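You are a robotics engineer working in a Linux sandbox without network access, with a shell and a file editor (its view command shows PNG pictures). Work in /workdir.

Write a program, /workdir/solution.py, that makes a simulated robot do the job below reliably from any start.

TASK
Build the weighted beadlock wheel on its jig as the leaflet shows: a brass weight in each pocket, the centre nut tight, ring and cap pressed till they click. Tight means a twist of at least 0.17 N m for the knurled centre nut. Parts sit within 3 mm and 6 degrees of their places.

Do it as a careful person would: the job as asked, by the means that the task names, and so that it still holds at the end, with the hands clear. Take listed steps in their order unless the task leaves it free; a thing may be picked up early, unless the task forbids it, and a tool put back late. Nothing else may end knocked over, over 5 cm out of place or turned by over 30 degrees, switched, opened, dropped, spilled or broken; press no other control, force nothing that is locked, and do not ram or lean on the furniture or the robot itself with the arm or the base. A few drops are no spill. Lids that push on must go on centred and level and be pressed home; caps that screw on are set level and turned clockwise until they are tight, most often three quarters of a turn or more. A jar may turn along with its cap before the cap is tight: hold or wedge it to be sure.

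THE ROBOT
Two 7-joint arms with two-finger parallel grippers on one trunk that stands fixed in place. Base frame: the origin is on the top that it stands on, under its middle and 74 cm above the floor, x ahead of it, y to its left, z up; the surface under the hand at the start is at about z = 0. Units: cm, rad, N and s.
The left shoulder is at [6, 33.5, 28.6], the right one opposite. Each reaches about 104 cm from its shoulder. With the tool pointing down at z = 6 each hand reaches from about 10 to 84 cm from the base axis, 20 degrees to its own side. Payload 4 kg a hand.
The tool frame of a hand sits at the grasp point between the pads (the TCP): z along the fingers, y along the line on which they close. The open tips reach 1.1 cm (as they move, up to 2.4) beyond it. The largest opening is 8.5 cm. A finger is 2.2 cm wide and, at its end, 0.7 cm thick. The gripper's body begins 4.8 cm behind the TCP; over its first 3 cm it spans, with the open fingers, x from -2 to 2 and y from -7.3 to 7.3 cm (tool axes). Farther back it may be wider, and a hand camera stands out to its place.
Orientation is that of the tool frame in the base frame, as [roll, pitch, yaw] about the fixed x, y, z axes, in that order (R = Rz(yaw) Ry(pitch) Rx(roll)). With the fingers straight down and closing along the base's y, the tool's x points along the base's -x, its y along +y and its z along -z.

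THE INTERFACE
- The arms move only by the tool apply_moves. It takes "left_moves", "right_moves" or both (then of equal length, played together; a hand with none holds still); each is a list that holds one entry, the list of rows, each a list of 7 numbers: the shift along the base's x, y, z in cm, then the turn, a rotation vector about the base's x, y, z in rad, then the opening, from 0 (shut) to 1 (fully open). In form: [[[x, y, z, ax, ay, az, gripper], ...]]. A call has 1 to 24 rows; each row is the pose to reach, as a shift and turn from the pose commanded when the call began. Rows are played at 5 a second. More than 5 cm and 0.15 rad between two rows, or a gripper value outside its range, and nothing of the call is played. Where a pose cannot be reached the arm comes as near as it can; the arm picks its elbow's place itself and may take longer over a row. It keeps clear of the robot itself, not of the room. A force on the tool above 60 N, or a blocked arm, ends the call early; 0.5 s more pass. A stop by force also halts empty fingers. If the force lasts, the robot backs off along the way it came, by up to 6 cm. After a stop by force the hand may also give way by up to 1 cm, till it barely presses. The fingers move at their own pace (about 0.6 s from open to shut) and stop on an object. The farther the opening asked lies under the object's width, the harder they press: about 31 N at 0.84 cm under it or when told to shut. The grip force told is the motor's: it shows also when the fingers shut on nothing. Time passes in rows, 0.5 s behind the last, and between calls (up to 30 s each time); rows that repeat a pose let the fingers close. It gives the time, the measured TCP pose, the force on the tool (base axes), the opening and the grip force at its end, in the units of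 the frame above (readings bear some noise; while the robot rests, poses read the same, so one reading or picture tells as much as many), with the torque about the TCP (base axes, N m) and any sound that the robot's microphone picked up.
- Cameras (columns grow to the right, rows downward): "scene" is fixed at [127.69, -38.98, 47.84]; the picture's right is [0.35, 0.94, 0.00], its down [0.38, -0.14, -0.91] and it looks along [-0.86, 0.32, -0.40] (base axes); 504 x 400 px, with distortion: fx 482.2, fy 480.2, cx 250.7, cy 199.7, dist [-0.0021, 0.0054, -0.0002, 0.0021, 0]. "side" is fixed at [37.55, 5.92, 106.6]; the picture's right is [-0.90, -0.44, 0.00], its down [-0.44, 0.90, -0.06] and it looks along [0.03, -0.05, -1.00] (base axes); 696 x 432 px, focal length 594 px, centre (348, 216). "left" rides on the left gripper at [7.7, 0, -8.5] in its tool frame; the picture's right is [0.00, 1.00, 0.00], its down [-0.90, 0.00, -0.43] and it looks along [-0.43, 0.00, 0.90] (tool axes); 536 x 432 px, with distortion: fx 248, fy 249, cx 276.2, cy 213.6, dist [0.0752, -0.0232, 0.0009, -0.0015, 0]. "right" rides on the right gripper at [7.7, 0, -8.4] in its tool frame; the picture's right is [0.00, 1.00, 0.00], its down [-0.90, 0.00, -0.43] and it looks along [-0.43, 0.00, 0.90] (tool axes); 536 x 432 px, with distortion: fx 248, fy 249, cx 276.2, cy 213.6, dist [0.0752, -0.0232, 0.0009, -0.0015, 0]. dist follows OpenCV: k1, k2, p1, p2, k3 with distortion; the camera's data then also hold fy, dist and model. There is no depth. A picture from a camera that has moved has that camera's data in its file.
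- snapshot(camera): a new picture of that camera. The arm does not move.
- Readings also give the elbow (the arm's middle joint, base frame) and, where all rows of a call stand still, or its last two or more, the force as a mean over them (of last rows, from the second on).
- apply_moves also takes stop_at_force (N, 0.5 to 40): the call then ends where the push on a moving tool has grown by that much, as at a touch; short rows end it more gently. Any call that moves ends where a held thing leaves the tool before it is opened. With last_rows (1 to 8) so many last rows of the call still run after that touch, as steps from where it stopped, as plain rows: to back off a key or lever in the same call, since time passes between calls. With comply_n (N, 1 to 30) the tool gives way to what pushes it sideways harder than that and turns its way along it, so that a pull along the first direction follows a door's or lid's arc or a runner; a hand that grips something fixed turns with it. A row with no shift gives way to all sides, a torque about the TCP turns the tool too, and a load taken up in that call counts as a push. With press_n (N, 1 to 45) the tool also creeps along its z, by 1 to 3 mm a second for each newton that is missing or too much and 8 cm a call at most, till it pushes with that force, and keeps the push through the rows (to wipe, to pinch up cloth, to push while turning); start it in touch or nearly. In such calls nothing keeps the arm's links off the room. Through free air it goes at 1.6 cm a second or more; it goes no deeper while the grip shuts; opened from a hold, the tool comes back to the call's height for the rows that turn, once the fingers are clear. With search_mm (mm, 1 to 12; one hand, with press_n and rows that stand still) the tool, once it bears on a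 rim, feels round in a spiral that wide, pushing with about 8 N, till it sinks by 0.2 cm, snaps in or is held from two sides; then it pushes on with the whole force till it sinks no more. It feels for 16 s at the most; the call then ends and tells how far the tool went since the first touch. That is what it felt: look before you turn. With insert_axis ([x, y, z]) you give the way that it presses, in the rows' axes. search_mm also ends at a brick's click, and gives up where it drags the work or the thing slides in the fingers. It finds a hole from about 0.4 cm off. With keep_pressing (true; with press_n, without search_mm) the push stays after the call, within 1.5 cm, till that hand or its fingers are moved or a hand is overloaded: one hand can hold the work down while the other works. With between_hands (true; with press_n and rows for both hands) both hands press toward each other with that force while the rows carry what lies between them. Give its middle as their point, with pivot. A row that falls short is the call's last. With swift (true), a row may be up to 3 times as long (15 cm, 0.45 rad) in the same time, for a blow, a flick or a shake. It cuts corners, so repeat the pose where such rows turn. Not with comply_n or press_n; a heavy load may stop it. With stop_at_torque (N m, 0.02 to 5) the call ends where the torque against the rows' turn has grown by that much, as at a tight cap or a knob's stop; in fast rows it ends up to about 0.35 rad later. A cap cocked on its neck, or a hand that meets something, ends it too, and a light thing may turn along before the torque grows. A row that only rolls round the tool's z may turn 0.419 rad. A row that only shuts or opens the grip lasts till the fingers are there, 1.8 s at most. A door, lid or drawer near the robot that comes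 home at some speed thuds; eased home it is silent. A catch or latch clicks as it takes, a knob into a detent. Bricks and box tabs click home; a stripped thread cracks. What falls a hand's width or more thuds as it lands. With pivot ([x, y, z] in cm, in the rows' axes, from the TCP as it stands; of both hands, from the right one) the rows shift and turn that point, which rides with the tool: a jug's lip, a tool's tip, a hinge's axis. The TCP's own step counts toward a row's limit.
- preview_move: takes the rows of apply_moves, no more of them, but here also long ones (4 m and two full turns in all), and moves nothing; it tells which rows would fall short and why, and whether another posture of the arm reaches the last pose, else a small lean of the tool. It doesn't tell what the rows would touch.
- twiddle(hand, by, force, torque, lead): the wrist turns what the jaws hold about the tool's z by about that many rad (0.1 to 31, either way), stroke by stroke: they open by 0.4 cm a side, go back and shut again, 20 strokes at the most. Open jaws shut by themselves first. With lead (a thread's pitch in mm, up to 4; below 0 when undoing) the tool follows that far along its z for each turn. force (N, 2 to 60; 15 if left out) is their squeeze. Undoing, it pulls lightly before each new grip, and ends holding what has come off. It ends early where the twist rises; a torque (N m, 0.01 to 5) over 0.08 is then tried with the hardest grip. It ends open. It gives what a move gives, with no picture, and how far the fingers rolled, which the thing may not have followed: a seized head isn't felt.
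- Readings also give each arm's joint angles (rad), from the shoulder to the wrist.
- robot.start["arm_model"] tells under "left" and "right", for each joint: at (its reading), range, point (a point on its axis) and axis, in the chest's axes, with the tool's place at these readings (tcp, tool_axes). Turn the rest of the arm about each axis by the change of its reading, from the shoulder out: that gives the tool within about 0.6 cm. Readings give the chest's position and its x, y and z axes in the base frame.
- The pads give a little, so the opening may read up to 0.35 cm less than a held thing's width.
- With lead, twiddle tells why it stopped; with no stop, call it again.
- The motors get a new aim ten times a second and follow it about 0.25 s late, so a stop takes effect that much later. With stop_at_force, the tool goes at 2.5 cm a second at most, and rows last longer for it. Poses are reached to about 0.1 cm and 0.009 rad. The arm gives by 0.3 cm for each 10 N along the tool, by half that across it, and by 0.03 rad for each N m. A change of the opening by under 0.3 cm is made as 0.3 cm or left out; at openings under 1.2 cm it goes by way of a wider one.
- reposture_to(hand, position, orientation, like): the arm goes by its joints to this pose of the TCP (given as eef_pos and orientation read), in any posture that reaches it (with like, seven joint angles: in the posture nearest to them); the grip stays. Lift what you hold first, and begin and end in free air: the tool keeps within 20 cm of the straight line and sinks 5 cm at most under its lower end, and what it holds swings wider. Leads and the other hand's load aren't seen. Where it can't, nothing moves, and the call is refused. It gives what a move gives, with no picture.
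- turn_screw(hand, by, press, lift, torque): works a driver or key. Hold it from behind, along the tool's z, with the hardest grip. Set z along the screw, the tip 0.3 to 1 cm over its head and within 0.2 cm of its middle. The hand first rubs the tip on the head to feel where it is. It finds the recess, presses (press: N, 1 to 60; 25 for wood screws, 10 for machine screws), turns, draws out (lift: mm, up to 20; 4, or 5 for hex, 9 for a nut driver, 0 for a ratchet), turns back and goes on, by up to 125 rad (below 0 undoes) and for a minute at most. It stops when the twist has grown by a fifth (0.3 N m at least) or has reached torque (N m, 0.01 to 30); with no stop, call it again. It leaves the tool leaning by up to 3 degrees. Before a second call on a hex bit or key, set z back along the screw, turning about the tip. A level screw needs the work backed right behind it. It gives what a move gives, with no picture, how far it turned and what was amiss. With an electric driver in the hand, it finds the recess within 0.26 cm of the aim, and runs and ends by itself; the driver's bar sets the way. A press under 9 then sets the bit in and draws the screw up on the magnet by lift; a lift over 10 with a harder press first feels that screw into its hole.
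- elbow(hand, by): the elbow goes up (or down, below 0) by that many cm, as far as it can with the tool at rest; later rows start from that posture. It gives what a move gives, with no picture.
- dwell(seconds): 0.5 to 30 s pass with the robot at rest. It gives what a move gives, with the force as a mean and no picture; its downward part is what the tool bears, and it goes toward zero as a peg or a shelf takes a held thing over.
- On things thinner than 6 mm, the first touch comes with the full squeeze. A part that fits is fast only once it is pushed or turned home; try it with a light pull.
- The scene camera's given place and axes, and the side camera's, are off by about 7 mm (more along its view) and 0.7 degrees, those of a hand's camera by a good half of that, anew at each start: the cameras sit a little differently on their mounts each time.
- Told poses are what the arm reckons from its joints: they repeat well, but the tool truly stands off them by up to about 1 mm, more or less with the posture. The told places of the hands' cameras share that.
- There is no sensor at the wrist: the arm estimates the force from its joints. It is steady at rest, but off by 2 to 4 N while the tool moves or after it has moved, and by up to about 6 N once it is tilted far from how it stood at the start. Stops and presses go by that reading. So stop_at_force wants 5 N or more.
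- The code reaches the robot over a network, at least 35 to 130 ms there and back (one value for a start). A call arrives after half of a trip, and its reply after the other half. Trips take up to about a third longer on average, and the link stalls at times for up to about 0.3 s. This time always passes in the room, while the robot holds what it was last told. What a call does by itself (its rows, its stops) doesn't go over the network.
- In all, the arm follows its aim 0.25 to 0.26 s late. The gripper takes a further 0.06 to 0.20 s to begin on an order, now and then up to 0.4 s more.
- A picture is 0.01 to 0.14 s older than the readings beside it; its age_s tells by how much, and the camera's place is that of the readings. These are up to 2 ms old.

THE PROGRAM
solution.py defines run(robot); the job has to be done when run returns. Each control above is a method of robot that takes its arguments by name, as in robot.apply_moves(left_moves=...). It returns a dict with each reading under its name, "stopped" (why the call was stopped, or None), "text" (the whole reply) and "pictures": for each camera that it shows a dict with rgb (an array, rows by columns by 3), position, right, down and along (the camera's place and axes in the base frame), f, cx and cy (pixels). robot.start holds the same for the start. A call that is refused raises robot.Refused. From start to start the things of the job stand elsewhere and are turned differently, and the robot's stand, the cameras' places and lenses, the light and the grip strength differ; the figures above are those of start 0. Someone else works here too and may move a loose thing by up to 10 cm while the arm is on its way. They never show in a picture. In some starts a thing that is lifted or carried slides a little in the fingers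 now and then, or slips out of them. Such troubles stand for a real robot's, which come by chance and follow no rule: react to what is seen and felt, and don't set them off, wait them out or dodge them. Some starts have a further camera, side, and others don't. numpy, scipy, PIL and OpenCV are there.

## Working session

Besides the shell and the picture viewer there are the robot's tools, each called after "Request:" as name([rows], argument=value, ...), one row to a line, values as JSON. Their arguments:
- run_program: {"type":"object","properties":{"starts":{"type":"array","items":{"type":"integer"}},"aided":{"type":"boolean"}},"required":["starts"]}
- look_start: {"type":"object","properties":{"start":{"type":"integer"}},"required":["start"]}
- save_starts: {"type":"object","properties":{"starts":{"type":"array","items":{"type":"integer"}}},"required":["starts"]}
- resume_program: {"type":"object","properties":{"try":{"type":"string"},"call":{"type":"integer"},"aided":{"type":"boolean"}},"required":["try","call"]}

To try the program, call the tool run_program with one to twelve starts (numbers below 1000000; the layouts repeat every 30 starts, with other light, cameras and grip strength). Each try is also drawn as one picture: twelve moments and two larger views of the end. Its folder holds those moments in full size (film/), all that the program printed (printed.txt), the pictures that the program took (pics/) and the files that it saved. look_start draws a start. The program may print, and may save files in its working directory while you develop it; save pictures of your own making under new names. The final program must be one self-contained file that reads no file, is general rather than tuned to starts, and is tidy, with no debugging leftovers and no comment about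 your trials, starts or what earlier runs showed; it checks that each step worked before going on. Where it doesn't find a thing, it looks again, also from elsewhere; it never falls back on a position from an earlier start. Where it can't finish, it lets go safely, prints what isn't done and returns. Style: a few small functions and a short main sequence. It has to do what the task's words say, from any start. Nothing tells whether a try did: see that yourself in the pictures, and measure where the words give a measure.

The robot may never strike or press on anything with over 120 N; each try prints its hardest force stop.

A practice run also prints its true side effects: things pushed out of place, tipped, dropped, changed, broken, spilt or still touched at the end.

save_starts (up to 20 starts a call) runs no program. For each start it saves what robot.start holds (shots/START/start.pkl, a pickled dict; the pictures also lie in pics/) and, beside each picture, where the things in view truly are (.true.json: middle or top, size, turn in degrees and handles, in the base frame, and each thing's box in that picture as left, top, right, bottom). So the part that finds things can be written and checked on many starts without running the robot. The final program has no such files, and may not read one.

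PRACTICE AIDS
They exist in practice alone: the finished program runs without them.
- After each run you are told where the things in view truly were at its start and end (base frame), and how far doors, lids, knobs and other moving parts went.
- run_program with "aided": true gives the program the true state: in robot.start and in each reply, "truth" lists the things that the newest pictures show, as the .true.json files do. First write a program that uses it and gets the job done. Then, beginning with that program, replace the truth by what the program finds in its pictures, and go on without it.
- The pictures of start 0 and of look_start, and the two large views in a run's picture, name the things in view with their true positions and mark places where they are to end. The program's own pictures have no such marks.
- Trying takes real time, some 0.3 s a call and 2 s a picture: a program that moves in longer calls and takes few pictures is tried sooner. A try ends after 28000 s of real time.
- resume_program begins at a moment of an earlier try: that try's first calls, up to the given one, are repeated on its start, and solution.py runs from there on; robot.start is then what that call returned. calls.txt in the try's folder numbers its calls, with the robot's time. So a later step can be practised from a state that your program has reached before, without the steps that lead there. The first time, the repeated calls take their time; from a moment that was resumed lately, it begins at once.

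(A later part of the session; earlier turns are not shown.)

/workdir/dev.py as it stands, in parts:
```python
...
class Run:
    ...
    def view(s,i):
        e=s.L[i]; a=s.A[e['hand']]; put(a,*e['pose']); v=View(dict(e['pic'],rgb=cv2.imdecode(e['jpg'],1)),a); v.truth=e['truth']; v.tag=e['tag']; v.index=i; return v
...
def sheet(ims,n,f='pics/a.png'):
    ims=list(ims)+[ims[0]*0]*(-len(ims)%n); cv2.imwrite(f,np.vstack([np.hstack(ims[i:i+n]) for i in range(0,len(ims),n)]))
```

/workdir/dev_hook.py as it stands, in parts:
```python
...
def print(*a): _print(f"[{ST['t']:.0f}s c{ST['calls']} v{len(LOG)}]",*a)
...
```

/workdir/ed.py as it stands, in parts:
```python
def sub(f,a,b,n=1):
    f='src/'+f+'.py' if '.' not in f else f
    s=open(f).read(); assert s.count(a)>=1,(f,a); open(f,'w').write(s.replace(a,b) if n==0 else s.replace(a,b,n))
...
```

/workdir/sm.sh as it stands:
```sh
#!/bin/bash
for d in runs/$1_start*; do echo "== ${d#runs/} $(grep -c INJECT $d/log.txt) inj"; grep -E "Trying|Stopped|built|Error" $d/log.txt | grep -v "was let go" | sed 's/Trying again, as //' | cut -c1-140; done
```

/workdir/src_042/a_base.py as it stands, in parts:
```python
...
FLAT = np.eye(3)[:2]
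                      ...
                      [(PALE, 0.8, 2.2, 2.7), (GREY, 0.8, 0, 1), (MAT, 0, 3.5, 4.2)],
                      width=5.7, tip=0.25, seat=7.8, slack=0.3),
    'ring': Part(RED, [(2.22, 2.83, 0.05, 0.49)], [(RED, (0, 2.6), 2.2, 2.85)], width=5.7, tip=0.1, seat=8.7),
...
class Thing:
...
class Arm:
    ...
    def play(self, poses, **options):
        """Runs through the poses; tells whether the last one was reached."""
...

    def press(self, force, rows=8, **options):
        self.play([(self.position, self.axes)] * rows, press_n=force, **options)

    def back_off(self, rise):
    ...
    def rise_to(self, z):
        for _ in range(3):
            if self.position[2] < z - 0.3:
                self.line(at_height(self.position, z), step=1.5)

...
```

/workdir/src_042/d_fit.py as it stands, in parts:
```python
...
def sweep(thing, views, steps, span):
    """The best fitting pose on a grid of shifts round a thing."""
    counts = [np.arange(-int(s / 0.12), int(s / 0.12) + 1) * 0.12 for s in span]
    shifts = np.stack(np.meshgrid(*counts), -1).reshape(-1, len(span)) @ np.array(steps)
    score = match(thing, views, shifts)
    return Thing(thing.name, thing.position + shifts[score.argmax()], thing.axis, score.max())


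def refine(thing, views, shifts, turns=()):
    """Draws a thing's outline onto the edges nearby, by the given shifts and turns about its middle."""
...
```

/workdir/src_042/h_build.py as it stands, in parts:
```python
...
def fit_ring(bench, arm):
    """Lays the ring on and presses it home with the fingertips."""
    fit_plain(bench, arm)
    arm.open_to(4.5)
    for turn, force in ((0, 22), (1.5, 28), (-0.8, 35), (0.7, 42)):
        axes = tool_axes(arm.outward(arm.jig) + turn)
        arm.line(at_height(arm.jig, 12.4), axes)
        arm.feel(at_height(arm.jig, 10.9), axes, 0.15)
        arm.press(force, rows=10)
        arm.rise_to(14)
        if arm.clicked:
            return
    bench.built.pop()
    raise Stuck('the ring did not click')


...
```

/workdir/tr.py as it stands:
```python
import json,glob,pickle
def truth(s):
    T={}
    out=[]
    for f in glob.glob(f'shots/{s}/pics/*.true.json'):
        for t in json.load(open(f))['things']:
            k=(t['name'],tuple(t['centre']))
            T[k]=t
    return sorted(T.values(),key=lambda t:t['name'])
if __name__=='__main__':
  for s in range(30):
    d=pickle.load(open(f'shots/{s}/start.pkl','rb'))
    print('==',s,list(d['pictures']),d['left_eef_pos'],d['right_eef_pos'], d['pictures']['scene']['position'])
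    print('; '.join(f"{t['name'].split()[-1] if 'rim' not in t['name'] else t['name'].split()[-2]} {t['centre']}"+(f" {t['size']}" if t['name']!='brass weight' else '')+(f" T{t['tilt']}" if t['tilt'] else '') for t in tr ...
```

```bash
cd /workdir && sed -i 's/width=5.7, tip=0.25, seat=7.8, slack=0.3)/width=5.7, tip=0.25, seat=7.8, slack=0.45)/' src/a_base.py && cat > ex_press.py <<'E'

def experiment(b):
    arm=b.arms[1]; arm.asked=4.5
    for force in (6,8,10,12,14,16,18,20,22,22,22,22):
        arm.press(force,rows=3)
    arm.rise_to(14)
E
python mk_ex.py runs/042_start314 ex_press.py && sed -n 486,490p runs/042_start314/calls.txt
```

```text
486 851.5 s apply_moves
487 852.3 s apply_moves
488 854.9 s apply_moves
489 857.1 s apply_moves
490 858.1 s apply_moves
```

Request:
resume_program(try="runs/042_start314", call=488)

```text
start 314: the program ran to its end; ended at 871 s after 14 calls; force stops 0; side effects: none; picture: runs/043_start314/film.png
truly, at the start (base frame, cm): hex hub middle [41.7, -15.9, 3.9], turned -160.0 degrees; brass disc middle [47.9, -41.8, 0.4], turned -132.0 degrees; inner rim middle [39.2, -8.4, 0.9], turned 170.0 degrees; trail tyre middle [48.5, 22.3, 1.9], turned -76.0 degrees; retaining plate middle [11.5, -3.5, 0.6], turned 108.0 degrees; spoked outer rim middle [24.9, -15.7, 0.6], turned -49.0 degrees; brass weight middle [30.1, -24.6, 1.1], turned 141.0 degrees; brass weight middle [26.8, -2.5, 1.1], turned -148.0 degrees; brass weight middle [16.8, 14.4, 1.1], turned 91.0 degrees; brass weight middle [35.0, -2.9, 1.1], turned -157.0 degrees; brass weight middle [19.5, -22.6, 1.1], turned 2.0 degrees; brass weight middle [25.1, 19.5, 1.1], turned 19.0 degrees; beadlock ring middle [37.5, -32.0, 2.5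], turned -95.0 degrees; knurled centre nut middle [21.9, -42.7, 0.8], turned 40.0 degrees; hub cap middle [37.6, -47.4, 0.6], turned -144.0 degrees; leaflet middle [61.4, -10.1, 13.3], turned -89.0 degrees
truly, at the end (base frame, cm): hex hub middle [30.5, -10.0, 6.1], turned -88.0 degrees; brass disc middle [30.5, -10.0, 3.7], turned -6.0 degrees; inner rim middle [30.5, -10.0, 4.9], turned 174.0 degrees; trail tyre middle [30.6, -10.0, 6.3], turned -120.0 degrees; retaining plate middle [30.6, -10.0, 7.2], turned 138.0 degrees; spoked outer rim middle [30.6, -10.0, 8.4], turned 23.0 degrees; brass weight middle [32.1, -10.2, 5.5], turned 119.0 degrees; brass weight middle [29.7, -11.2, 5.5], turned -154.0 degrees; brass weight middle [31.2, -11.4, 5.5], turned -55.0 degrees; brass weight middle [29.0, -9.9, 5.5], turned -30.0 degrees; brass weight middle [31.5, -8.8, 5.5], turned 132.0 degrees; brass weight middle [29.9, -8.6, 5.5], turned 57.0 degrees; beadlock ring middle [30.6, -10.0, 8.9], turned -144.0 degrees; knurled centre nut middle [21.9, -42.7, 0.8], turned 40.0 degrees; hub cap middle [37.6, -47.4, 0.6], turned -144.0 degrees; weight block middle [29.2, 6.0, 0.6], turned -90.0 degrees
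```

```bash
cd /workdir && cut -c1-220 runs/043_start314/log.txt; grep -h -A1 "press_n': 22" runs/0[23]*_start*/log.txt | grep -c "snap"; grep -h "passed its limit" runs/0[1-4]*_start*/log.txt | cut -c1-230
```

```text
[856s c1 v0]     ~  r {'press_n': 6} [30.53, -9.99, 11.39] F [-1.3, -1.6, 6.5] [] 
[857s c2 v0]     ~  r {'press_n': 8} [30.54, -9.98, 11.38] F [-1.3, -2.1, 7.3] [] 
[859s c3 v0]     ~  r {'press_n': 10} [30.58, -9.94, 11.3] F [-1.6, -0.3, 10.3] [] 
[860s c4 v0]     ~  r {'press_n': 12} [30.62, -9.91, 11.42] F [-1.8, -1.0, 12.3] [] 
[861s c5 v0]     ~  r {'press_n': 14} [30.63, -9.91, 11.42] F [-2.2, -0.8, 13.9] [] 
[862s c6 v0]     ~  r {'press_n': 16} [30.62, -9.89, 11.41] F [-1.6, -1.9, 16.1] [] 
[864s c7 v0]     ~  r {'press_n': 18} [30.65, -9.89, 11.39] F [-3.0, -2.0, 18.2] [] 
[865s c8 v0]     ~  r {'press_n': 20} [30.59, -9.95, 11.32] F [-2.5, -1.7, 19.2] ['heard: snap'] 
[866s c9 v0]     ~  r {'press_n': 22} [30.61, -9.95, 11.31] F [-3.1, -2.2, 21.7] [] 
[867s c10 v0]     ~  r {'press_n': 22} [30.62, -9.95, 11.31] F [-3.0, -2.1, 21.5] [] 
[868s c11 v0]     ~  r {'press_n': 22} [30.62, -9.94, 11.31] F [-3.0, -2.2, 21.7] [] 
[870s c12 v0]     ~  r {'press_n': 22} [30.62, -9.93, 11.31] F [-2.1, -2.9, 24.0] [] 
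[870s c13 v0]     ~  r  [30.53, -10.02, 13.02] F [-0.9, -0.1, -0.7] ['row 2: the held thing left the tool'] 
[871s c14 v0] wall 100 cpu 1 MB 114
36
!! ['right hand out of reach, approached as far as the arm can: row 4 (row 4: the arm would meet the other arm; short by 1.0 cm and 0.0 rad)', 'stops so far: 1, the hardest at 86 N', 'stopped in row 5 (left hand): the force on the
[354s c205 v63]     ~  r  [32.13, -10.76, 12.53] F [0.1, 0.6, 5.2] ['stops so far: 1, the hardest at 68 N', 'stopped in row 1 (right hand): the force on the tool passed its limit at 68 N (the readings are from after the stop)'] 
[202s c104 v37]     ~  l  [25.56, 4.95, 7.56] F [-0.2, 1.4, 3.1] ['row 2: the force on the tool passed its limit at 61 N (the readings are from after the stop)'] 
[288s c144 v37]     ~  l  [35.96, 2.1, 5.4] F [0.5, 1.5, 1.1] ['row 1: the force on the tool passed its limit at 60 N (the readings are from after the stop)'] 
[287s c200 v60]     ~  l  [29.95, -23.85, 4.58] F [-2.7, 0.4, 3.1] ['row 1: the force on the tool passed its limit at 60 N (the readings are from after the stop)'] 
[857s c489 v129]     ~  r {'press_n': 22} [30.55, -9.96, 11.33] F [-1.4, 0.5, -0.3] ['heard: snap', 'row 9: the force on the tool passed its limit at 60 N (the readings are from after the stop)'] 
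```

```bash
cd /workdir && cat > t_e.py <<'E'
from ed import *
sub('src/a_base.py','''    def press(self, force, rows=8, **options):
        self.play([(self.position, self.axes)] * rows, press_n=force, **options)
''','''    def press(self, force):
        """Pushes along the fingers for a few seconds, or till the part clicks."""
        for _ in range(3):
            if not self.clicked:
                self.play([(self.position, self.axes)] * 4, press_n=force)
''')
sub('src/h_build.py','arm.press(force, rows=10)','arm.press(force)')
sub('src/h_build.py','((0, 22), (1.5, 28)','((0, 23), (1.5, 28)')
E
python t_e.py; grep -n "press(" src/*.py; python sim.py 5 | cut -c1-200; cat src/*.py dev_hook.py > solution.py
```

```text
src/a_base.py:304:    def press(self, force):
src/h_build.py:76:            arm.press(10)
src/h_build.py:143:        arm.press(force)
src/h_build.py:175:        arm.press(min(16 + 4 * i, 32))
src/h_build.py:239:        with suppress(Failed, bench.refused):
src/h_build.py:242:        with suppress(Failed, bench.refused):
== 5 [30.46 -4.99] The wheel is built.
   weight[30. -7.]r t0 o0.55 g1.1 | put weight[22.  0.] | 650s cpu 17
```

Request:
run_program(starts=[324,325,326,327,328,329,335,339,354,355,357,359])

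```text
start 324: the program ran to its end; ended at 1393 s after 698 calls; force stops 0; side effects: none; picture: runs/044_start324/film.png
truly, at the start (base frame, cm): hex hub middle [34.4, -45.4, 3.9], turned 101.0 degrees; brass disc middle [14.6, -23.1, 0.4], turned 133.0 degrees; inner rim middle [28.5, -3.9, 0.9], turned 119.0 degrees; trail tyre middle [26.9, 15.9, 1.9], turned -112.0 degrees; retaining plate middle [13.0, -14.1, 0.6], turned -176.0 degrees; spoked outer rim middle [30.1, -54.5, 0.6], turned 63.0 degrees; brass weight middle [22.3, -25.7, 1.1], turned 156.0 degrees; brass weight middle [21.4, -8.3, 0.5], turned 169.0 degrees; brass weight middle [6.7, 17.7, 1.1], turned -130.0 degrees; brass weight middle [17.0, 16.0, 1.1], turned 141.0 degrees; brass weight middle [30.8, -19.0, 1.1], turned 115.0 degrees; brass weight middle [5.7, -4.5, 1.1], turned -122.0 degrees; beadlock ring middle [28.5, -34.8, 2.5], turned -104.0 degrees; knurled centre nut middle [15.8, -40.1, 0.8], turned -82.0 degrees; hub cap middle [4.8, -20.4, 0.6], turned -89.0 degrees; leaflet middle [51.0, -10.8, 13.3], turned -75.0 degrees
truly, at the end (base frame, cm): hex hub middle [20.5, -15.0, 6.1], turned -152.0 degrees; brass disc middle [20.5, -15.0, 3.6], turned 113.0 degrees; inner rim middle [20.5, -15.0, 4.9], turned 99.0 degrees; trail tyre middle [20.5, -14.9, 6.3], turned -153.0 degrees; retaining plate middle [20.5, -15.0, 7.1], turned -93.0 degrees; spoked outer rim middle [20.5, -14.9, 8.4], turned 111.0 degrees; brass weight middle [21.9, -15.5, 5.5], turned -145.0 degrees; brass weight middle [19.3, -15.9, 5.5], turned -40.0 degrees; brass weight middle [20.3, -13.4, 5.5], turned -132.0 degrees; brass weight middle [19.1, -14.4, 5.5], turned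 -34.0 degrees; brass weight middle [21.7, -14.0, 5.5], turned -142.0 degrees; brass weight middle [20.7, -16.5, 5.5], turned -154.0 degrees; beadlock ring middle [20.5, -14.9, 8.9], turned 172.0 degrees; knurled centre nut middle [20.5, -15.0, 9.7], turned -131.0 degrees; hub cap middle [20.5, -15.0, 10.7], turned -93.0 degrees; ring rest middle [29.5, -30.7, 1.1], turned -104.0 degrees

start 325: the program ran to its end; ended at 1309 s after 701 calls; force stops 0; side effects: none; picture: runs/044_start325/film.png
truly, at the start (base frame, cm): hex hub middle [24.1, -31.3, 3.9], turned -56.0 degrees; brass disc middle [20.1, -10.6, 0.4], turned -78.0 degrees; inner rim middle [15.7, 0.1, 0.9], turned 93.0 degrees; trail tyre middle [35.0, 29.9, 1.9], turned -16.0 degrees; retaining plate middle [16.2, 28.9, 0.6], turned 99.0 degrees; spoked outer rim middle [8.1, -43.5, 0.6], turned -58.0 degrees; brass weight middle [26.0, -18.6, 1.1], turned 89.0 degrees; brass weight middle [31.1, 17.9, 1.1], turned 71.0 degrees; brass weight middle [35.0, 2.9, 1.1], turned -95.0 degrees; brass weight middle [22.8, 32.1, 1.1], turned 10.0 degrees; brass weight middle [39.8, 13.5, 1.1], turned -163.0 degrees; brass weight middle [20.3, -9.2, 1.8], turned -125.0 degrees; beadlock ring middle [37.2, -26.1, 2.5], turned -89.0 degrees; knurled centre nut middle [30.7, -9.2, 0.8], turned -155.0 degrees; hub cap middle [28.3, 0.9, 0.6], turned -17.0 degrees; leaflet middle [54.1, -5.2, 13.3], turned -88.0 degrees
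truly, at the end (base frame, cm): hex hub middle [25.5, -5.0, 6.1], turned -33.0 degrees; brass disc middle [25.5, -5.0, 3.6], turned -35.0 degrees; inner rim middle [25.5, -5.0, 4.9], turned 79.0 degrees; trail tyre middle [25.5, -5.0, 6.3], turned -77.0 degrees; retaining plate middle [25.6, -5.0, 7.1], turned 62.0 degrees; spoked outer rim middle [25.5, -5.0, 8.4], turned 49.0 degrees; brass weight middle [24.4, -4.0, 5.5], turned 39.0 degrees; brass weight middle [27.0, -4.5, 5.5], turned -59.0 degrees; brass weight middle [26.7, -6.0, 5.5], turned -118.0 degrees; beadlock ring middle [25.5, -5.0, 8.9], turned -124.0 degrees; knurled centre nut middle [25.5, -5.0, 9.7], turned -163.0 degrees; hub cap middle [25.5, -5.0, 10.7], turned -48.0 degrees

start 326: the program ran to its end; ended at 1089 s after 551 calls; force stops 0; side effects: none; picture: runs/044_start326/film.png
truly, at the start (base frame, cm): hex hub middle [43.8, -31.3, 3.9], turned -41.0 degrees; brass disc middle [40.5, 9.6, 0.4], turned 97.0 degrees; inner rim middle [18.5, 2.5, 0.9], turned -114.0 degrees; trail tyre middle [26.2, 36.1, 1.9], turned -83.0 degrees; retaining plate middle [41.0, 25.8, 0.6], turned -18.0 degrees; spoked outer rim middle [24.3, -22.5, 0.6], turned -117.0 degrees; brass weight middle [14.8, -4.2, 1.1], turned 73.0 degrees; brass weight middle [40.9, -4.3, 1.1], turned -1.0 degrees; brass weight middle [27.0, -11.9, 1.1], turned -151.0 degrees; brass weight middle [20.9, 21.2, 1.1], turned 178.0 degrees; brass weight middle [22.3, -10.9, 1.1], turned 72.0 degrees; brass weight middle [35.0, 30.8, 1.1], turned -106.0 degrees; beadlock ring middle [39.2, -21.1, 2.5], turned -78.0 degrees; knurled centre nut middle [31.2, -9.2, 0.8], turned 18.0 degrees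; hub cap middle [45.2, -9.3, 0.6], turned -172.0 degrees; ring rest middle [38.3, -17.0, 1.1], turned -78.0 degrees
truly, at the end (base frame, cm): hex hub middle [30.5, 0.0, 6.1], turned 25.0 degrees; brass disc middle [30.5, 0.0, 3.6], turned 91.0 degrees; inner rim middle [30.5, 0.0, 4.9], turned -97.0 degrees; trail tyre middle [30.5, 0.0, 6.3], turned -78.0 degrees; retaining plate middle [30.5, 0.0, 7.1], turned -65.0 degrees; spoked outer rim middle [30.5, 0.0, 8.4], turned -102.0 degrees; brass weight middle [29.1, -0.6, 5.5], turned -13.0 degrees; brass weight middle [30.6, 1.5, 5.5], turned -108.0 degrees; brass weight middle [31.9, 0.6, 5.5], turned 123.0 degrees; brass weight middle [29.3, 0.9, 5.5], turned 156.0 degrees; brass weight middle [31.7, -0.9, 5.5], turned -140.0 degrees; beadlock ring middle [30.5, 0.0, 8.9], turned -122.0 degrees; knurled centre nut middle [30.5, 0.0, 9.7], turned -6.0 degrees; hub cap middle [30.5, 0.0, 10.7], turned -163.0 degrees

start 327: the program ran to its end; ended at 1189 s after 583 calls; force stops 0; side effects: none; picture: runs/044_start327/film.png
truly, at the start (base frame, cm): hex hub middle [37.3, -4.6, 3.9], turned 157.0 degrees; brass disc middle [29.6, -20.3, 0.4], turned 147.0 degrees; inner rim middle [41.4, 17.3, 0.9], turned 44.0 degrees; trail tyre middle [37.9, 36.3, 1.9], turned -148.0 degrees; retaining plate middle [40.1, 8.3, 0.6], turned 180.0 degrees; spoked outer rim middle [26.1, -7.1, 0.6], turned 105.0 degrees; brass weight middle [21.7, 2.8, 1.1], turned 52.0 degrees; brass weight middle [23.1, 7.3, 1.1], turned 46.0 degrees; brass weight middle [16.4, -15.0, 1.1], turned -139.0 degrees; brass weight middle [5.7, 10.4, 1.1], turned -93.0 degrees; brass weight middle [47.3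, 2.3, 1.1], turned -100.0 degrees; brass weight middle [21.4, 33.8, 1.1], turned 48.0 degrees; beadlock ring middle [41.0, -22.6, 2.5], turned -82.0 degrees; knurled centre nut middle [5.9, -21.2, 0.8], turned 131.0 degrees; hub cap middle [16.9, -23.5, 0.6], turned 49.0 degrees; leaflet middle [61.5, 12.2, 13.3], turned -92.0 degrees
truly, at the end (base frame, cm): hex hub middle [30.5, 0.0, 6.1], turned -153.0 degrees; brass disc middle [30.5, 0.0, 3.6], turned 165.0 degrees; inner rim middle [30.5, 0.0, 4.9], turned 6.0 degrees; trail tyre middle [30.5, 0.0, 6.3], turned 145.0 degrees; retaining plate middle [30.5, 0.0, 7.1], turned 175.0 degrees; spoked outer rim middle [30.5, 0.0, 8.4], turned 167.0 degrees; beadlock ring middle [30.5, 0.0, 8.9], turned -128.0 degrees; knurled centre nut middle [30.5, 0.0, 9.7], turned 144.0 degrees; hub cap middle [30.5, 0.0, 10.7], turned 73.0 degrees

start 328: the program ran to its end; ended at 1217 s after 589 calls; force stops 0; side effects: none; picture: runs/044_start328/film.png
truly, at the start (base frame, cm): hex hub middle [35.6, -4.7, 3.9], turned 33.0 degrees; brass disc middle [13.8, -20.9, 0.4], turned -21.0 degrees; inner rim middle [36.6, -13.6, 0.9], turned 146.0 degrees; trail tyre middle [33.0, 30.0, 1.9], turned 88.0 degrees; retaining plate middle [12.9, 8.3, 0.6], turned 157.0 degrees; spoked outer rim middle [25.5, -23.8, 0.6], turned 1.0 degrees; brass weight middle [24.6, 21.7, 1.1], turned -152.0 degrees; brass weight middle [29.7, -11.0, 1.9], turned 107.0 degrees; brass weight middle [32.2, 2.2, 1.1], turned -23.0 degrees; brass weight middle [14.9, 20.6, 1.1], turned 179.0 degrees; brass weight middle [17.0, -0.4, 1.1], turned 4.0 degrees; brass weight middle [31.9, 22.1, 1.1], turned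 180.0 degrees; beadlock ring middle [35.0, -35.0, 2.5], turned -93.0 degrees; knurled centre nut middle [20.2, -33.8, 0.8], turned -178.0 degrees; hub cap middle [26.7, -3.8, 0.6], turned 150.0 degrees; leaflet middle [55.2, -8.5, 13.3], turned -88.0 degrees
truly, at the end (base frame, cm): hex hub middle [25.5, -10.0, 6.1], turned 85.0 degrees; brass disc middle [25.5, -10.0, 3.6], turned -97.0 degrees; inner rim middle [25.5, -10.0, 4.9], turned 128.0 degrees; trail tyre middle [25.5, -10.0, 6.3], turned 21.0 degrees; retaining plate middle [25.5, -10.0, 7.1], turned 118.0 degrees; spoked outer rim middle [25.5, -10.0, 8.4], turned -2.0 degrees; brass weight middle [26.1, -8.6, 5.5], turned -152.0 degrees; brass weight middle [24.5, -8.8, 5.5], turned -135.0 degrees; brass weight middle [24.0, -10.2, 5.5], turned -71.0 degrees; brass weight middle [24.9, -11.4, 5.5], turned -179.0 degrees; brass weight middle [26.5, -11.2, 5.5], turned 29.0 degrees; brass weight middle [27.1, -9.8, 5.5], turned -93.0 degrees; beadlock ring middle [25.5, -10.0, 8.9], turned 34.0 degrees; knurled centre nut middle [25.5, -10.0, 9.7], turned 165.0 degrees; hub cap middle [25.5, -10.0, 10.7], turned 124.0 degrees; ring rest middle [35.2, -30.8, 1.1], turned -93.0 degrees

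start 329: the program ran to its end; ended at 1109 s after 584 calls; force stops 0; side effects: none; picture: runs/044_start329/film.png
truly, at the start (base frame, cm): hex hub middle [26.6, -41.5, 3.9], turned -19.0 degrees; brass disc middle [25.0, 4.8, 0.4], turned 167.0 degrees; inner rim middle [41.2, 4.9, 0.9], turned 156.0 degrees; trail tyre middle [45.1, 28.7, 1.9], turned 77.0 degrees; retaining plate middle [15.0, 24.3, 0.6], turned -83.0 degrees; spoked outer rim middle [38.8, -35.9, 0.6], turned -120.0 degrees; brass weight middle [33.2, -0.2, 1.9], turned -17.0 degrees; brass weight middle [30.1, -8.1, 1.1], turned -104.0 degrees; brass weight middle [22.3, 11.4, 1.1], turned -88.0 degrees; brass weight middle [40.6, -2.2, 1.1], turned -71.0 degrees; brass weight middle [30.3, 3.2, 1.9], turned -11.0 degrees; brass weight middle [36.5, 15.5, 1.1], turned -98.0 degrees; beadlock ring middle [41.4, -19.7, 2.5], turned -83.0 degrees; knurled centre nut middle [32.3, -13.7, 0.8], turned -43.0 degrees; hub cap middle [18.2, -11.5, 0.6], turned -128.0 degrees; leaflet middle [61.4, -4.4, 13.3], turned -80.0 degrees
truly, at the end (base frame, cm): hex hub middle [30.5, 0.0, 6.1], turned 24.0 degrees; brass disc middle [30.5, 0.0, 3.6], turned 93.0 degrees; inner rim middle [30.5, 0.0, 4.9], turned 157.0 degrees; trail tyre middle [30.5, 0.0, 6.3], turned 23.0 degrees; retaining plate middle [30.6, 0.0, 7.1], turned -101.0 degrees; spoked outer rim middle [30.5, 0.0, 8.4], turned -67.0 degrees; brass weight middle [31.8, 0.9, 5.5], turned 4.0 degrees; brass weight middle [31.9, -0.6, 5.5], turned -169.0 degrees; brass weight middle [29.3, -0.9, 5.5], turned -117.0 degrees; brass weight middle [30.3, 1.5, 5.5], turned -20.0 degrees; brass weight middle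 [29.1, 0.6, 5.5], turned 55.0 degrees; brass weight middle [30.7, -1.5, 5.5], turned 125.0 degrees; beadlock ring middle [30.5, 0.0, 8.9], turned -124.0 degrees; knurled centre nut middle [30.5, 0.0, 9.7], turned -51.0 degrees; hub cap middle [30.5, 0.0, 10.7], turned -107.0 degrees

start 335: the program ran to its end; ended at 950 s after 492 calls; force stops 0; side effects: none; picture: runs/044_start335/film.png
truly, at the start (base frame, cm): hex hub middle [44.0, -2.9, 3.9], turned 5.0 degrees; brass disc middle [38.3, -8.6, 0.4], turned 85.0 degrees; inner rim middle [17.2, 14.6, 0.9], turned -58.0 degrees; trail tyre middle [41.4, 26.2, 1.9], turned -86.0 degrees; retaining plate middle [45.8, 4.0, 0.6], turned -123.0 degrees; spoked outer rim middle [18.7, -7.4, 0.6], turned 109.0 degrees; brass weight middle [33.9, 2.6, 1.1], turned 25.0 degrees; brass weight middle [16.3, 21.0, 1.1], turned 128.0 degrees; brass weight middle [46.6, 10.2, 1.1], turned 27.0 degrees; brass weight middle [30.0, -7.2, 1.9], turned -10.0 degrees; brass weight middle [29.0, -14.1, 1.1], turned -64.0 degrees; brass weight middle [49.7, 15.6, 1.1], turned -11.0 degrees; beadlock ring middle [38.0, -30.4, 2.5], turned -86.0 degrees; knurled centre nut middle [44.7, -8.9, 0.8], turned 133.0 degrees; hub cap middle [19.1, -14.8, 0.6], turned -83.0 degrees; ring rest middle [37.8, -26.2, 1.1], turned -86.0 degrees
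truly, at the end (base frame, cm): hex hub middle [30.5, -5.0, 6.1], turned 27.0 degrees; brass disc middle [30.5, -5.0, 3.6], turned 117.0 degrees; inner rim middle [30.5, -5.0, 4.9], turned -95.0 degrees; trail tyre middle [30.6, -5.0, 6.3], turned -142.0 degrees; retaining plate middle [30.5, -5.0, 7.1], turned -126.0 degrees; spoked outer rim middle [30.5, -5.0, 8.4], turned 78.0 degrees; brass weight middle [30.6, -3.4, 5.5], turned 52.0 degrees; brass weight middle [30.4, -6.5, 5.5], turned -40.0 degrees; brass weight middle [29.3, -4.1, 5.5], turned 129.0 degrees; brass weight middle [31.9, -4.4, 5.5], turned -57.0 degrees; brass weight middle [31.8, -5.9, 5.5], turned -139.0 degrees; brass weight middle [29.1, -5.6, 5.5], turned -32.0 degrees; beadlock ring middle [30.5, -5.0, 8.9], turned -141.0 degrees; knurled centre nut middle [30.5, -5.0, 9.7], turned 122.0 degrees; hub cap middle [30.5, -5.0, 10.7], turned -66.0 degrees

start 339: the program ran to its end; ended at 1102 s after 560 calls; force stops 0; side effects: none; picture: runs/044_start339/film.png
truly, at the start (base frame, cm): hex hub middle [18.1, -30.0, 3.9], turned -135.0 degrees; brass disc middle [17.7, -4.3, 0.4], turned 90.0 degrees; inner rim middle [43.9, 1.6, 0.9], turned 58.0 degrees; trail tyre middle [28.6, 30.9, 1.9], turned 17.0 degrees; retaining plate middle [25.0, 5.3, 0.6], turned 60.0 degrees; spoked outer rim middle [30.0, -32.4, 0.6], turned -99.0 degrees; brass weight middle [43.4, 24.9, 1.1], turned 147.0 degrees; brass weight middle [43.6, -8.1, 1.1], turned -130.0 degrees; brass weight middle [26.2, -11.2, 1.1], turned -10.0 degrees; brass weight middle [17.6, -2.4, 1.8], turned 41.0 degrees; brass weight middle [19.4, 10.7, 1.1], turned -134.0 degrees; brass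 weight middle [31.2, -26.5, 1.1], turned 23.0 degrees; beadlock ring middle [33.4, -17.6, 2.5], turned -103.0 degrees; knurled centre nut middle [49.4, -24.3, 0.8], turned -65.0 degrees; hub cap middle [27.3, -5.4, 0.6], turned 88.0 degrees; leaflet middle [62.5, 9.1, 13.3], turned -99.0 degrees
truly, at the end (base frame, cm): hex hub middle [30.5, 0.0, 6.1], turned -155.0 degrees; brass disc middle [30.5, 0.0, 3.6], turned 100.0 degrees; inner rim middle [30.5, 0.0, 4.9], turned 35.0 degrees; trail tyre middle [30.5, -0.1, 6.3], turned 17.0 degrees; retaining plate middle [30.5, 0.0, 7.1], turned 79.0 degrees; spoked outer rim middle [30.5, 0.0, 8.4], turned -90.0 degrees; brass weight middle [31.9, -0.7, 5.5], turned 136.0 degrees; brass weight middle [29.3, -0.9, 5.5], turned 137.0 degrees; brass weight middle [30.7, -1.5, 5.5], turned -26.0 degrees; brass weight middle [29.2, 0.6, 5.5], turned -85.0 degrees; brass weight middle [31.8, 0.9, 5.5], turned -180.0 degrees; brass weight middle [30.4, 1.5, 5.5], turned 105.0 degrees; beadlock ring middle [30.5, 0.0, 8.9], turned -123.0 degrees; knurled centre nut middle [30.5, 0.0, 9.7], turned -51.0 degrees; hub cap middle [30.5, 0.0, 10.7], turned 155.0 degrees

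start 354: the program ran to its end; ended at 1588 s after 751 calls; force stops 0; side effects: none; picture: runs/044_start354/film.png
truly, at the start (base frame, cm): hex hub middle [34.4, -45.4, 3.9], turned 101.0 degrees; brass disc middle [14.6, -23.1, 0.4], turned 133.0 degrees; inner rim middle [28.5, -3.9, 0.9], turned 119.0 degrees; trail tyre middle [26.9, 15.9, 1.9], turned -112.0 degrees; retaining plate middle [13.0, -14.1, 0.6], turned -176.0 degrees; spoked outer rim middle [30.1, -54.5, 0.6], turned 63.0 degrees; brass weight middle [22.3, -25.7, 1.1], turned 156.0 degrees; brass weight middle [21.4, -8.3, 0.5], turned 169.0 degrees; brass weight middle [6.7, 17.7, 1.1], turned -130.0 degrees; brass weight middle [17.0, 16.0, 1.1], turned 141.0 degrees; brass weight middle [30.8, -19.0, 1.1], turned 115.0 degrees; beadlock ring middle [28.5, -34.8, 2.5], turned -104.0 degrees; knurled centre nut middle [15.8, -40.1, 0.8], turned -82.0 degrees; hub cap middle [4.8, -20.4, 0.6], turned -89.0 degrees; leaflet middle [51.0, -10.8, 13.3], turned -75.0 degrees; ring rest middle [29.5, -30.7, 1.1], turned -104.0 degrees
truly, at the end (base frame, cm): hex hub middle [20.5, -15.0, 6.1], turned -155.0 degrees; brass disc middle [20.5, -15.1, 3.6], turned 137.0 degrees; inner rim middle [20.5, -15.0, 4.9], turned 97.0 degrees; trail tyre middle [20.5, -15.0, 6.3], turned -154.0 degrees; retaining plate middle [20.5, -15.0, 7.1], turned -93.0 degrees; spoked outer rim middle [20.5, -15.0, 8.4], turned 140.0 degrees; brass weight middle [21.9, -15.6, 5.5], turned -148.0 degrees; brass weight middle [20.7, -16.6, 5.5], turned 175.0 degrees; brass weight middle [20.3, -13.5, 5.5], turned -135.0 degrees; brass weight middle [19.1, -14.4, 5.5], turned -35.0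 degrees; brass weight middle [21.7, -14.1, 5.5], turned -145.0 degrees; beadlock ring middle [20.5, -15.0, 8.9], turned 171.0 degrees; knurled centre nut middle [20.5, -15.0, 9.7], turned -136.0 degrees; hub cap middle [20.5, -15.0, 10.7], turned -93.0 degrees; ring rest middle [29.5, -30.7, 1.1], turned -104.0 degrees

start 355: the program ran to its end; ended at 1350 s after 706 calls; force stops 0; side effects: none; picture: runs/044_start355/film.png
truly, at the start (base frame, cm): hex hub middle [24.1, -31.3, 3.9], turned -56.0 degrees; brass disc middle [20.1, -10.6, 0.4], turned -78.0 degrees; inner rim middle [15.7, 0.1, 0.9], turned 93.0 degrees; trail tyre middle [35.0, 29.9, 1.9], turned -16.0 degrees; retaining plate middle [16.2, 28.9, 0.6], turned 99.0 degrees; spoked outer rim middle [8.1, -43.5, 0.6], turned -58.0 degrees; brass weight middle [26.0, -18.6, 1.1], turned 89.0 degrees; brass weight middle [31.1, 17.9, 1.1], turned 71.0 degrees; brass weight middle [35.0, 2.9, 1.1], turned -95.0 degrees; brass weight middle [22.8, 32.1, 1.1], turned 10.0 degrees; brass weight middle [39.8, 13.5, 1.1], turned -163.0 degrees; brass weight middle [20.3, -9.2, 1.8], turned -125.0 degrees; beadlock ring middle [37.2, -26.1, 2.5], turned -89.0 degrees; knurled centre nut middle [30.7, -9.2, 0.8], turned -155.0 degrees; hub cap middle [28.3, 0.9, 0.6], turned -17.0 degrees; leaflet middle [54.1, -5.2, 13.3], turned -88.0 degrees
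truly, at the end (base frame, cm): hex hub middle [25.5, -5.0, 6.1], turned -32.0 degrees; brass disc middle [25.5, -5.0, 3.6], turned -33.0 degrees; inner rim middle [25.5, -5.0, 4.9], turned 78.0 degrees; trail tyre middle [25.5, -5.0, 6.3], turned -65.0 degrees; retaining plate middle [25.5, -5.0, 7.1], turned 60.0 degrees; spoked outer rim middle [25.5, -5.0, 8.4], turned 55.0 degrees; brass weight middle [25.8, -3.5, 5.5], turned -124.0 degrees; brass weight middle [24.3, -3.9, 5.5], turned 59.0 degrees; brass weight middle [25.1, -6.5, 5.5], turned -165.0 degrees; brass weight middle [24.0, -5.5, 5.5], turned -16.0 degrees; brass weight middle [26.6, -6.0, 5.5], turned -120.0 degrees; beadlock ring middle [25.5, -5.0, 8.9], turned -124.0 degrees; knurled centre nut middle [25.5, -5.0, 9.7], turned 178.0 degrees; hub cap middle [25.5, -5.0, 10.7], turned -22.0 degrees

start 357: the program ran to its end; ended at 1183 s after 596 calls; force stops 0; side effects: none; picture: runs/044_start357/film.png
truly, at the start (base frame, cm): hex hub middle [37.3, -4.6, 3.9], turned 157.0 degrees; brass disc middle [29.6, -20.3, 0.4], turned 147.0 degrees; inner rim middle [41.4, 17.3, 0.9], turned 44.0 degrees; trail tyre middle [37.9, 36.3, 1.9], turned -148.0 degrees; retaining plate middle [40.1, 8.3, 0.6], turned 180.0 degrees; spoked outer rim middle [26.1, -7.1, 0.6], turned 105.0 degrees; brass weight middle [21.7, 2.8, 1.1], turned 52.0 degrees; brass weight middle [23.1, 7.3, 1.1], turned 46.0 degrees; brass weight middle [16.4, -15.0, 1.1], turned -139.0 degrees; brass weight middle [5.7, 10.4, 1.1], turned -93.0 degrees; brass weight middle [47.3, 2.3, 1.1], turned -100.0 degrees; brass weight middle [21.4, 33.8, 1.1], turned 48.0 degrees; beadlock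 ring middle [41.0, -22.6, 2.5], turned -82.0 degrees; knurled centre nut middle [5.9, -21.2, 0.8], turned 131.0 degrees; hub cap middle [16.9, -23.5, 0.6], turned 49.0 degrees; leaflet middle [61.5, 12.2, 13.3], turned -92.0 degrees
truly, at the end (base frame, cm): hex hub middle [30.5, 0.0, 6.1], turned -150.0 degrees; brass disc middle [30.5, 0.0, 3.6], turned 167.0 degrees; inner rim middle [30.5, 0.1, 4.9], turned 8.0 degrees; trail tyre middle [30.4, 0.1, 6.3], turned 152.0 degrees; retaining plate middle [30.5, 0.0, 7.1], turned 174.0 degrees; spoked outer rim middle [30.4, 0.1, 8.4], turned 164.0 degrees; beadlock ring middle [30.4, 0.1, 8.9], turned -122.0 degrees; knurled centre nut middle [30.5, 0.0, 9.7], turned 151.0 degrees; hub cap middle [30.5, 0.0, 10.7], turned 18.0 degrees

start 359: the program ran to its end; ended at 1065 s after 555 calls; force stops 0; side effects: none; picture: runs/044_start359/film.png
truly, at the start (base frame, cm): hex hub middle [26.6, -41.5, 3.9], turned -19.0 degrees; brass disc middle [25.0, 4.8, 0.4], turned 167.0 degrees; inner rim middle [41.2, 4.9, 0.9], turned 156.0 degrees; trail tyre middle [45.1, 28.7, 1.9], turned 77.0 degrees; retaining plate middle [15.0, 24.3, 0.6], turned -83.0 degrees; spoked outer rim middle [38.8, -35.9, 0.6], turned -120.0 degrees; brass weight middle [33.2, -0.2, 1.9], turned -17.0 degrees; brass weight middle [30.1, -8.1, 1.1], turned -104.0 degrees; brass weight middle [22.3, 11.4, 1.1], turned -87.0 degrees; brass weight middle [40.6, -2.2, 1.1], turned -71.0 degrees; brass weight middle [30.3, 3.2, 1.9], turned -11.0 degrees; brass weight middle [36.5, 15.5, 1.1], turned -98.0 degrees; beadlock ring middle [41.4, -19.7, 2.5], turned -83.0 degrees; knurled centre nut middle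 [32.3, -13.7, 0.8], turned -43.0 degrees; hub cap middle [18.2, -11.5, 0.6], turned -128.0 degrees; leaflet middle [61.4, -4.3, 13.3], turned -80.0 degrees
truly, at the end (base frame, cm): hex hub middle [30.5, 0.0, 6.1], turned 25.0 degrees; brass disc middle [30.5, 0.0, 3.6], turned 91.0 degrees; inner rim middle [30.5, 0.0, 4.9], turned 158.0 degrees; trail tyre middle [30.5, 0.0, 6.3], turned 23.0 degrees; retaining plate middle [30.5, 0.0, 7.1], turned -35.0 degrees; spoked outer rim middle [30.5, 0.0, 8.4], turned -67.0 degrees; beadlock ring middle [30.5, 0.0, 8.9], turned -124.0 degrees; knurled centre nut middle [30.5, 0.0, 9.7], turned -54.0 degrees; hub cap middle [30.5, 0.0, 10.7], turned -107.0 degrees
```

```bash
cd /workdir && cp -r src src_044 && ./sm.sh 044; for d in runs/044_start*; do echo -n "${d#runs/} snaps $(grep -c snap $d/log.txt) tight $(grep -c 'rose to the torque' $d/log.txt) "; grep "pockets phase" $d/log.txt | tail -1 | sed 's/.*filled//'; done; grep -h "reach\|blocked\|POSTURE" runs/04[24]_*/log.txt | cut -c1-260 | head
```

```text
== 044_start324 0 inj
[1387s c697 v152] The wheel is built.
== 044_start325 0 inj
[540s c325 v77] the weight has moved.
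[552s c331 v80] the weight has moved.
[1303s c700 v150] The wheel is built.
== 044_start326 0 inj
[256s c143 v45] the fingers missed the inner rim.
[1082s c549 v133] The wheel is built.
== 044_start327 0 inj
[1050s c513 v123] the cap slipped out of the fingers.
[1183s c581 v144] The wheel is built.
== 044_start328 0 inj
[1211s c588 v146] The wheel is built.
== 044_start329 0 inj
[1103s c582 v130] The wheel is built.
== 044_start335 0 inj
[943s c490 v120] The wheel is built.
== 044_start339 0 inj
[1095s c558 v128] The wheel is built.
== 044_start354 0 inj
[262s c130 v42] the disc has moved.
[1582s c750 v177] The wheel is built.
== 044_start355 0 inj
[1345s c705 v160] The wheel is built.
== 044_start357 0 inj
[787s c487 v117] the fingers missed the nut.
[1177s c594 v143] The wheel is built.
== 044_start359 0 inj
[1059s c553 v130] The wheel is built.
044_start324 snaps 2 tight 2  [1 1 1 1 1 1] true []
044_start325 snaps 2 tight 2  [1 1 1 1 1 1] true []
044_start326 snaps 2 tight 2  [1 1 1 1 1 1] true []
044_start327 snaps 2 tight 2  [1 1 1 1 1 1] true []
044_start328 snaps 2 tight 2  [1 1 1 1 1 1] true []
044_start329 snaps 2 tight 2  [1 1 1 1 1 1] true []
044_start335 snaps 2 tight 2  [1 1 1 1 1 1] true []
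044_start339 snaps 2 tight 2  [1 1 1 1 1 1] true []
044_start354 snaps 2 tight 2  [1 1 1 1 1 1] true []
044_start355 snaps 2 tight 2  [1 1 1 1 1 1] true []
044_start357 snaps 2 tight 2  [1 1 1 1 1 1] true []
044_start359 snaps 2 tight 2  [1 1 1 1 1 1] true []
[1s c1 v0]     ~ POSTURE right [1.981, -0.548, 1.171, 1.737, 0.501, 1.628, 2.306] [36.0, -28.58, 36.02]
[704s c409 v110]     ~ POSTURE right [1.716, 0.892, 0.733, 1.492, -0.274, 0.799, -1.093] [30.98, 19.03, 8.91]
[707s c410 v110]     ~ POSTURE right [1.768, 1.194, 1.068, 1.456, -0.265, 1.086, -1.663] [38.81, 5.18, 7.68]
[709s c411 v110]     ~ POSTURE right [1.765, 1.251, 1.035, 1.471, -0.295, 1.018, -1.689] [38.78, 5.17, 3.82]
[712s c412 v110]     ~ POSTURE right [1.758, 1.274, 1.023, 1.457, -0.305, 1.016, -1.705] [38.78, 5.24, 2.65]
[713s c413 v110]     ~ POSTURE right [1.758, 1.274, 1.023, 1.457, -0.305, 1.016, -1.705] [38.78, 5.23, 2.64]
[714s c414 v110]     ~ POSTURE right [1.772, 1.189, 1.061, 1.466, -0.258, 1.073, -1.676] [38.73, 5.17, 7.64]
[1s c1 v0]     ~ POSTURE left [2.138, -0.705, 1.302, 1.566, 0.689, 1.745, 2.372] [43.13, 33.15, 36.01]
[983s c501 v115]     ~ POSTURE right [1.71, 0.646, 1.431, 2.126, -0.754, 1.058, -3.06] [30.52, -10.01, 15.02]
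[625s c365 v104]     ~ POSTURE right [2.103, 0.677, 0.777, 1.881, -0.625, 0.84, -0.642] [5.27, 10.37, 8.97]
```

View /workdir/runs/044_start357/film.png

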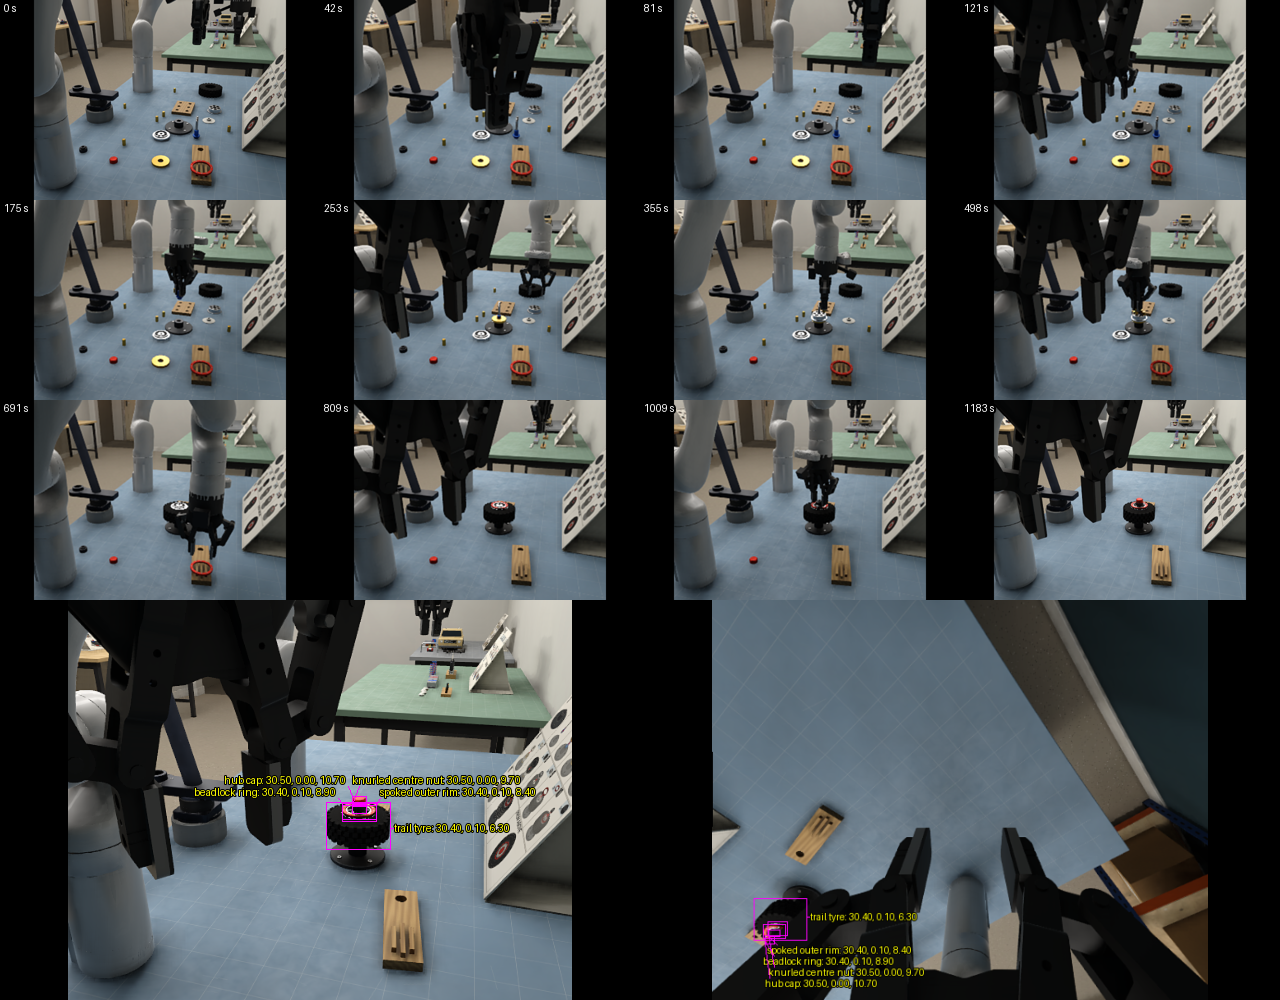

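```bash
cd /workdir && for s in 325 326 357; do echo "== $s"; grep -v POSTURE runs/044_start$s/log.txt | grep -B4 -A5 "Trying" | cut -c1-200; done
```

```text
== 325
[526s c315 v73]   lower [ 0.01  0.08 -0.11]
[530s c319 v74]   pockets phase 20.0 filled [1 1 0 0 0 0] true []
[530s c319 v74] == weight
[537s c323 v76]   inspect weight[31.   17.75] -> weight[30.98 17.77  0.  ] q0.45 
[540s c325 v77] Trying again, as the weight has moved.
[540s c325 v77] == weight
[548s c329 v79]   inspect weight[30.98 17.77] -> weight[31.   17.78  0.  ] q0.36 
[552s c331 v80] Trying again, as the weight has moved.
[552s c331 v80] == weight
[559s c335 v82]   inspect weight[31.   17.78] -> weight[31.   17.78  0.  ] q0.43 
[569s c344 v84]   sight -0.09 q0.24  o1.07
[570s c345 v84]   picked left rel0.3 tilt0 off0 gap1.1 o1.07 load weight[-0.07  0.    3.77] ax[ 0. -0. -1.] q0.00
[573s c347 v85]   sight -0.09 q0.25  o1.07
== 326
[230s c126 v42]   lower [-0.03  0.09 -0.01]
[231s c127 v42]     ~  r  [30.5, -0.05, 5.49] F [0.9, -0.4, 1.1] ['row 3: F'] 
[234s c129 v42] == inner rim
[242s c133 v44]   inspect inner rim[18.5  2.5] -> inner rim[18.54  2.4   0.  ] q0.51 
[256s c143 v45] Trying again, as the fingers missed the inner rim.
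[333s c180 v61] stock tyre[26. 36.]0.84 ring[ 39. -21.]0.85 cap[ 45. -10.]0.92 plate[41. 26.]0.92 inner rim[18. -1.]0.78 outer rim[ 24. -22.]0.72 nut[31. -9.]0.83 weight[41. -4.]0.85 weight[21. 21.]0.
[333s c180 v61] == inner rim
[347s c185 v63]   inspect inner rim[17.5 -1. ] -> inner rim[17.35 -0.97  0.  ] q0.51 
[360s c194 v65]   sight -0.03 q0.56  o4.73
[362s c195 v65]   picked left rel-0.1 tilt0 off0 gap1.1 o4.73 load inner rim[-0.08 -0.    2.9 ] ax[ 0.  0. -1.] q0.00
== 357
[741s c465 v114]   picked right rel0.0 tilt0.5 off0 gap1.1 o2.34 load nut[ 0.85 -0.    2.58] ax[-0.48  0.   -0.88] q0.00
[750s c468 v114]     ~  r  [17.79, -9.59, 2.66] F [0.5, 0.2, -0.2] ['row 12: F'] 
[752s c470 v114]   put down nut[ 18. -10.   0.] q0.00
[775s c477 v116]   inspect nut[ 18. -10.] -> nut[ 17.96 -10.26   0.  ] q0.49 
[787s c487 v117] Trying again, as the fingers missed the nut.
[865s c524 v133] stock cap[ 17. -24.]0.90 nut[15. -1.]0.79
[865s c524 v133] == nut
[880s c529 v135]   inspect nut[15.   -1.25] -> nut[14.79 -1.2   0.  ] q0.54 
[890s c538 v137]   sight -0.03 q0.48  o2.42
[891s c539 v137]   picked right rel-0.8 tilt0 off0 gap1.1 o2.42 load nut[-0.02  0.    2.6 ] ax[ 0. -0. -1.] q0.00
```

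```bash
cd /workdir && cat > t_e.py <<'E'
exec(open('dev.py').read())
ims=[]
for run,idx in (('044_start325',(76,79,82)),('044_start326',(43,44,62)),('044_start357',(115,116,134))):
    R=Run('runs/'+run)
    for i in idx:
        v=R.view(i); ims.append(np.clip(255*(v.rgb/255.)**0.75,0,255).astype(np.uint8)[:,:,::-1].copy())
sheet(ims,3)
R=Run('runs/044_start325')
for i in 76,79,82:
    V=[R.view(i)]; t=Thing('weight',np.array([31,17.78,0])); s=refine(sweep(t,V,FLAT,(.25,.25)),V,FLAT); print(i,s.position,s.quality,V[0].hand[0])
E
python t_e.py
```

```text
76 [30.98 17.78  0.  ] 0.24271760246466692 [30.95 17.76  7.77]
79 [30.96 17.79  0.  ] 0.19868386967203117 [30.96 17.81  7.74]
82 [30.97 17.8   0.  ] 0.5826418140582804 [30.97 17.84  7.83]
```

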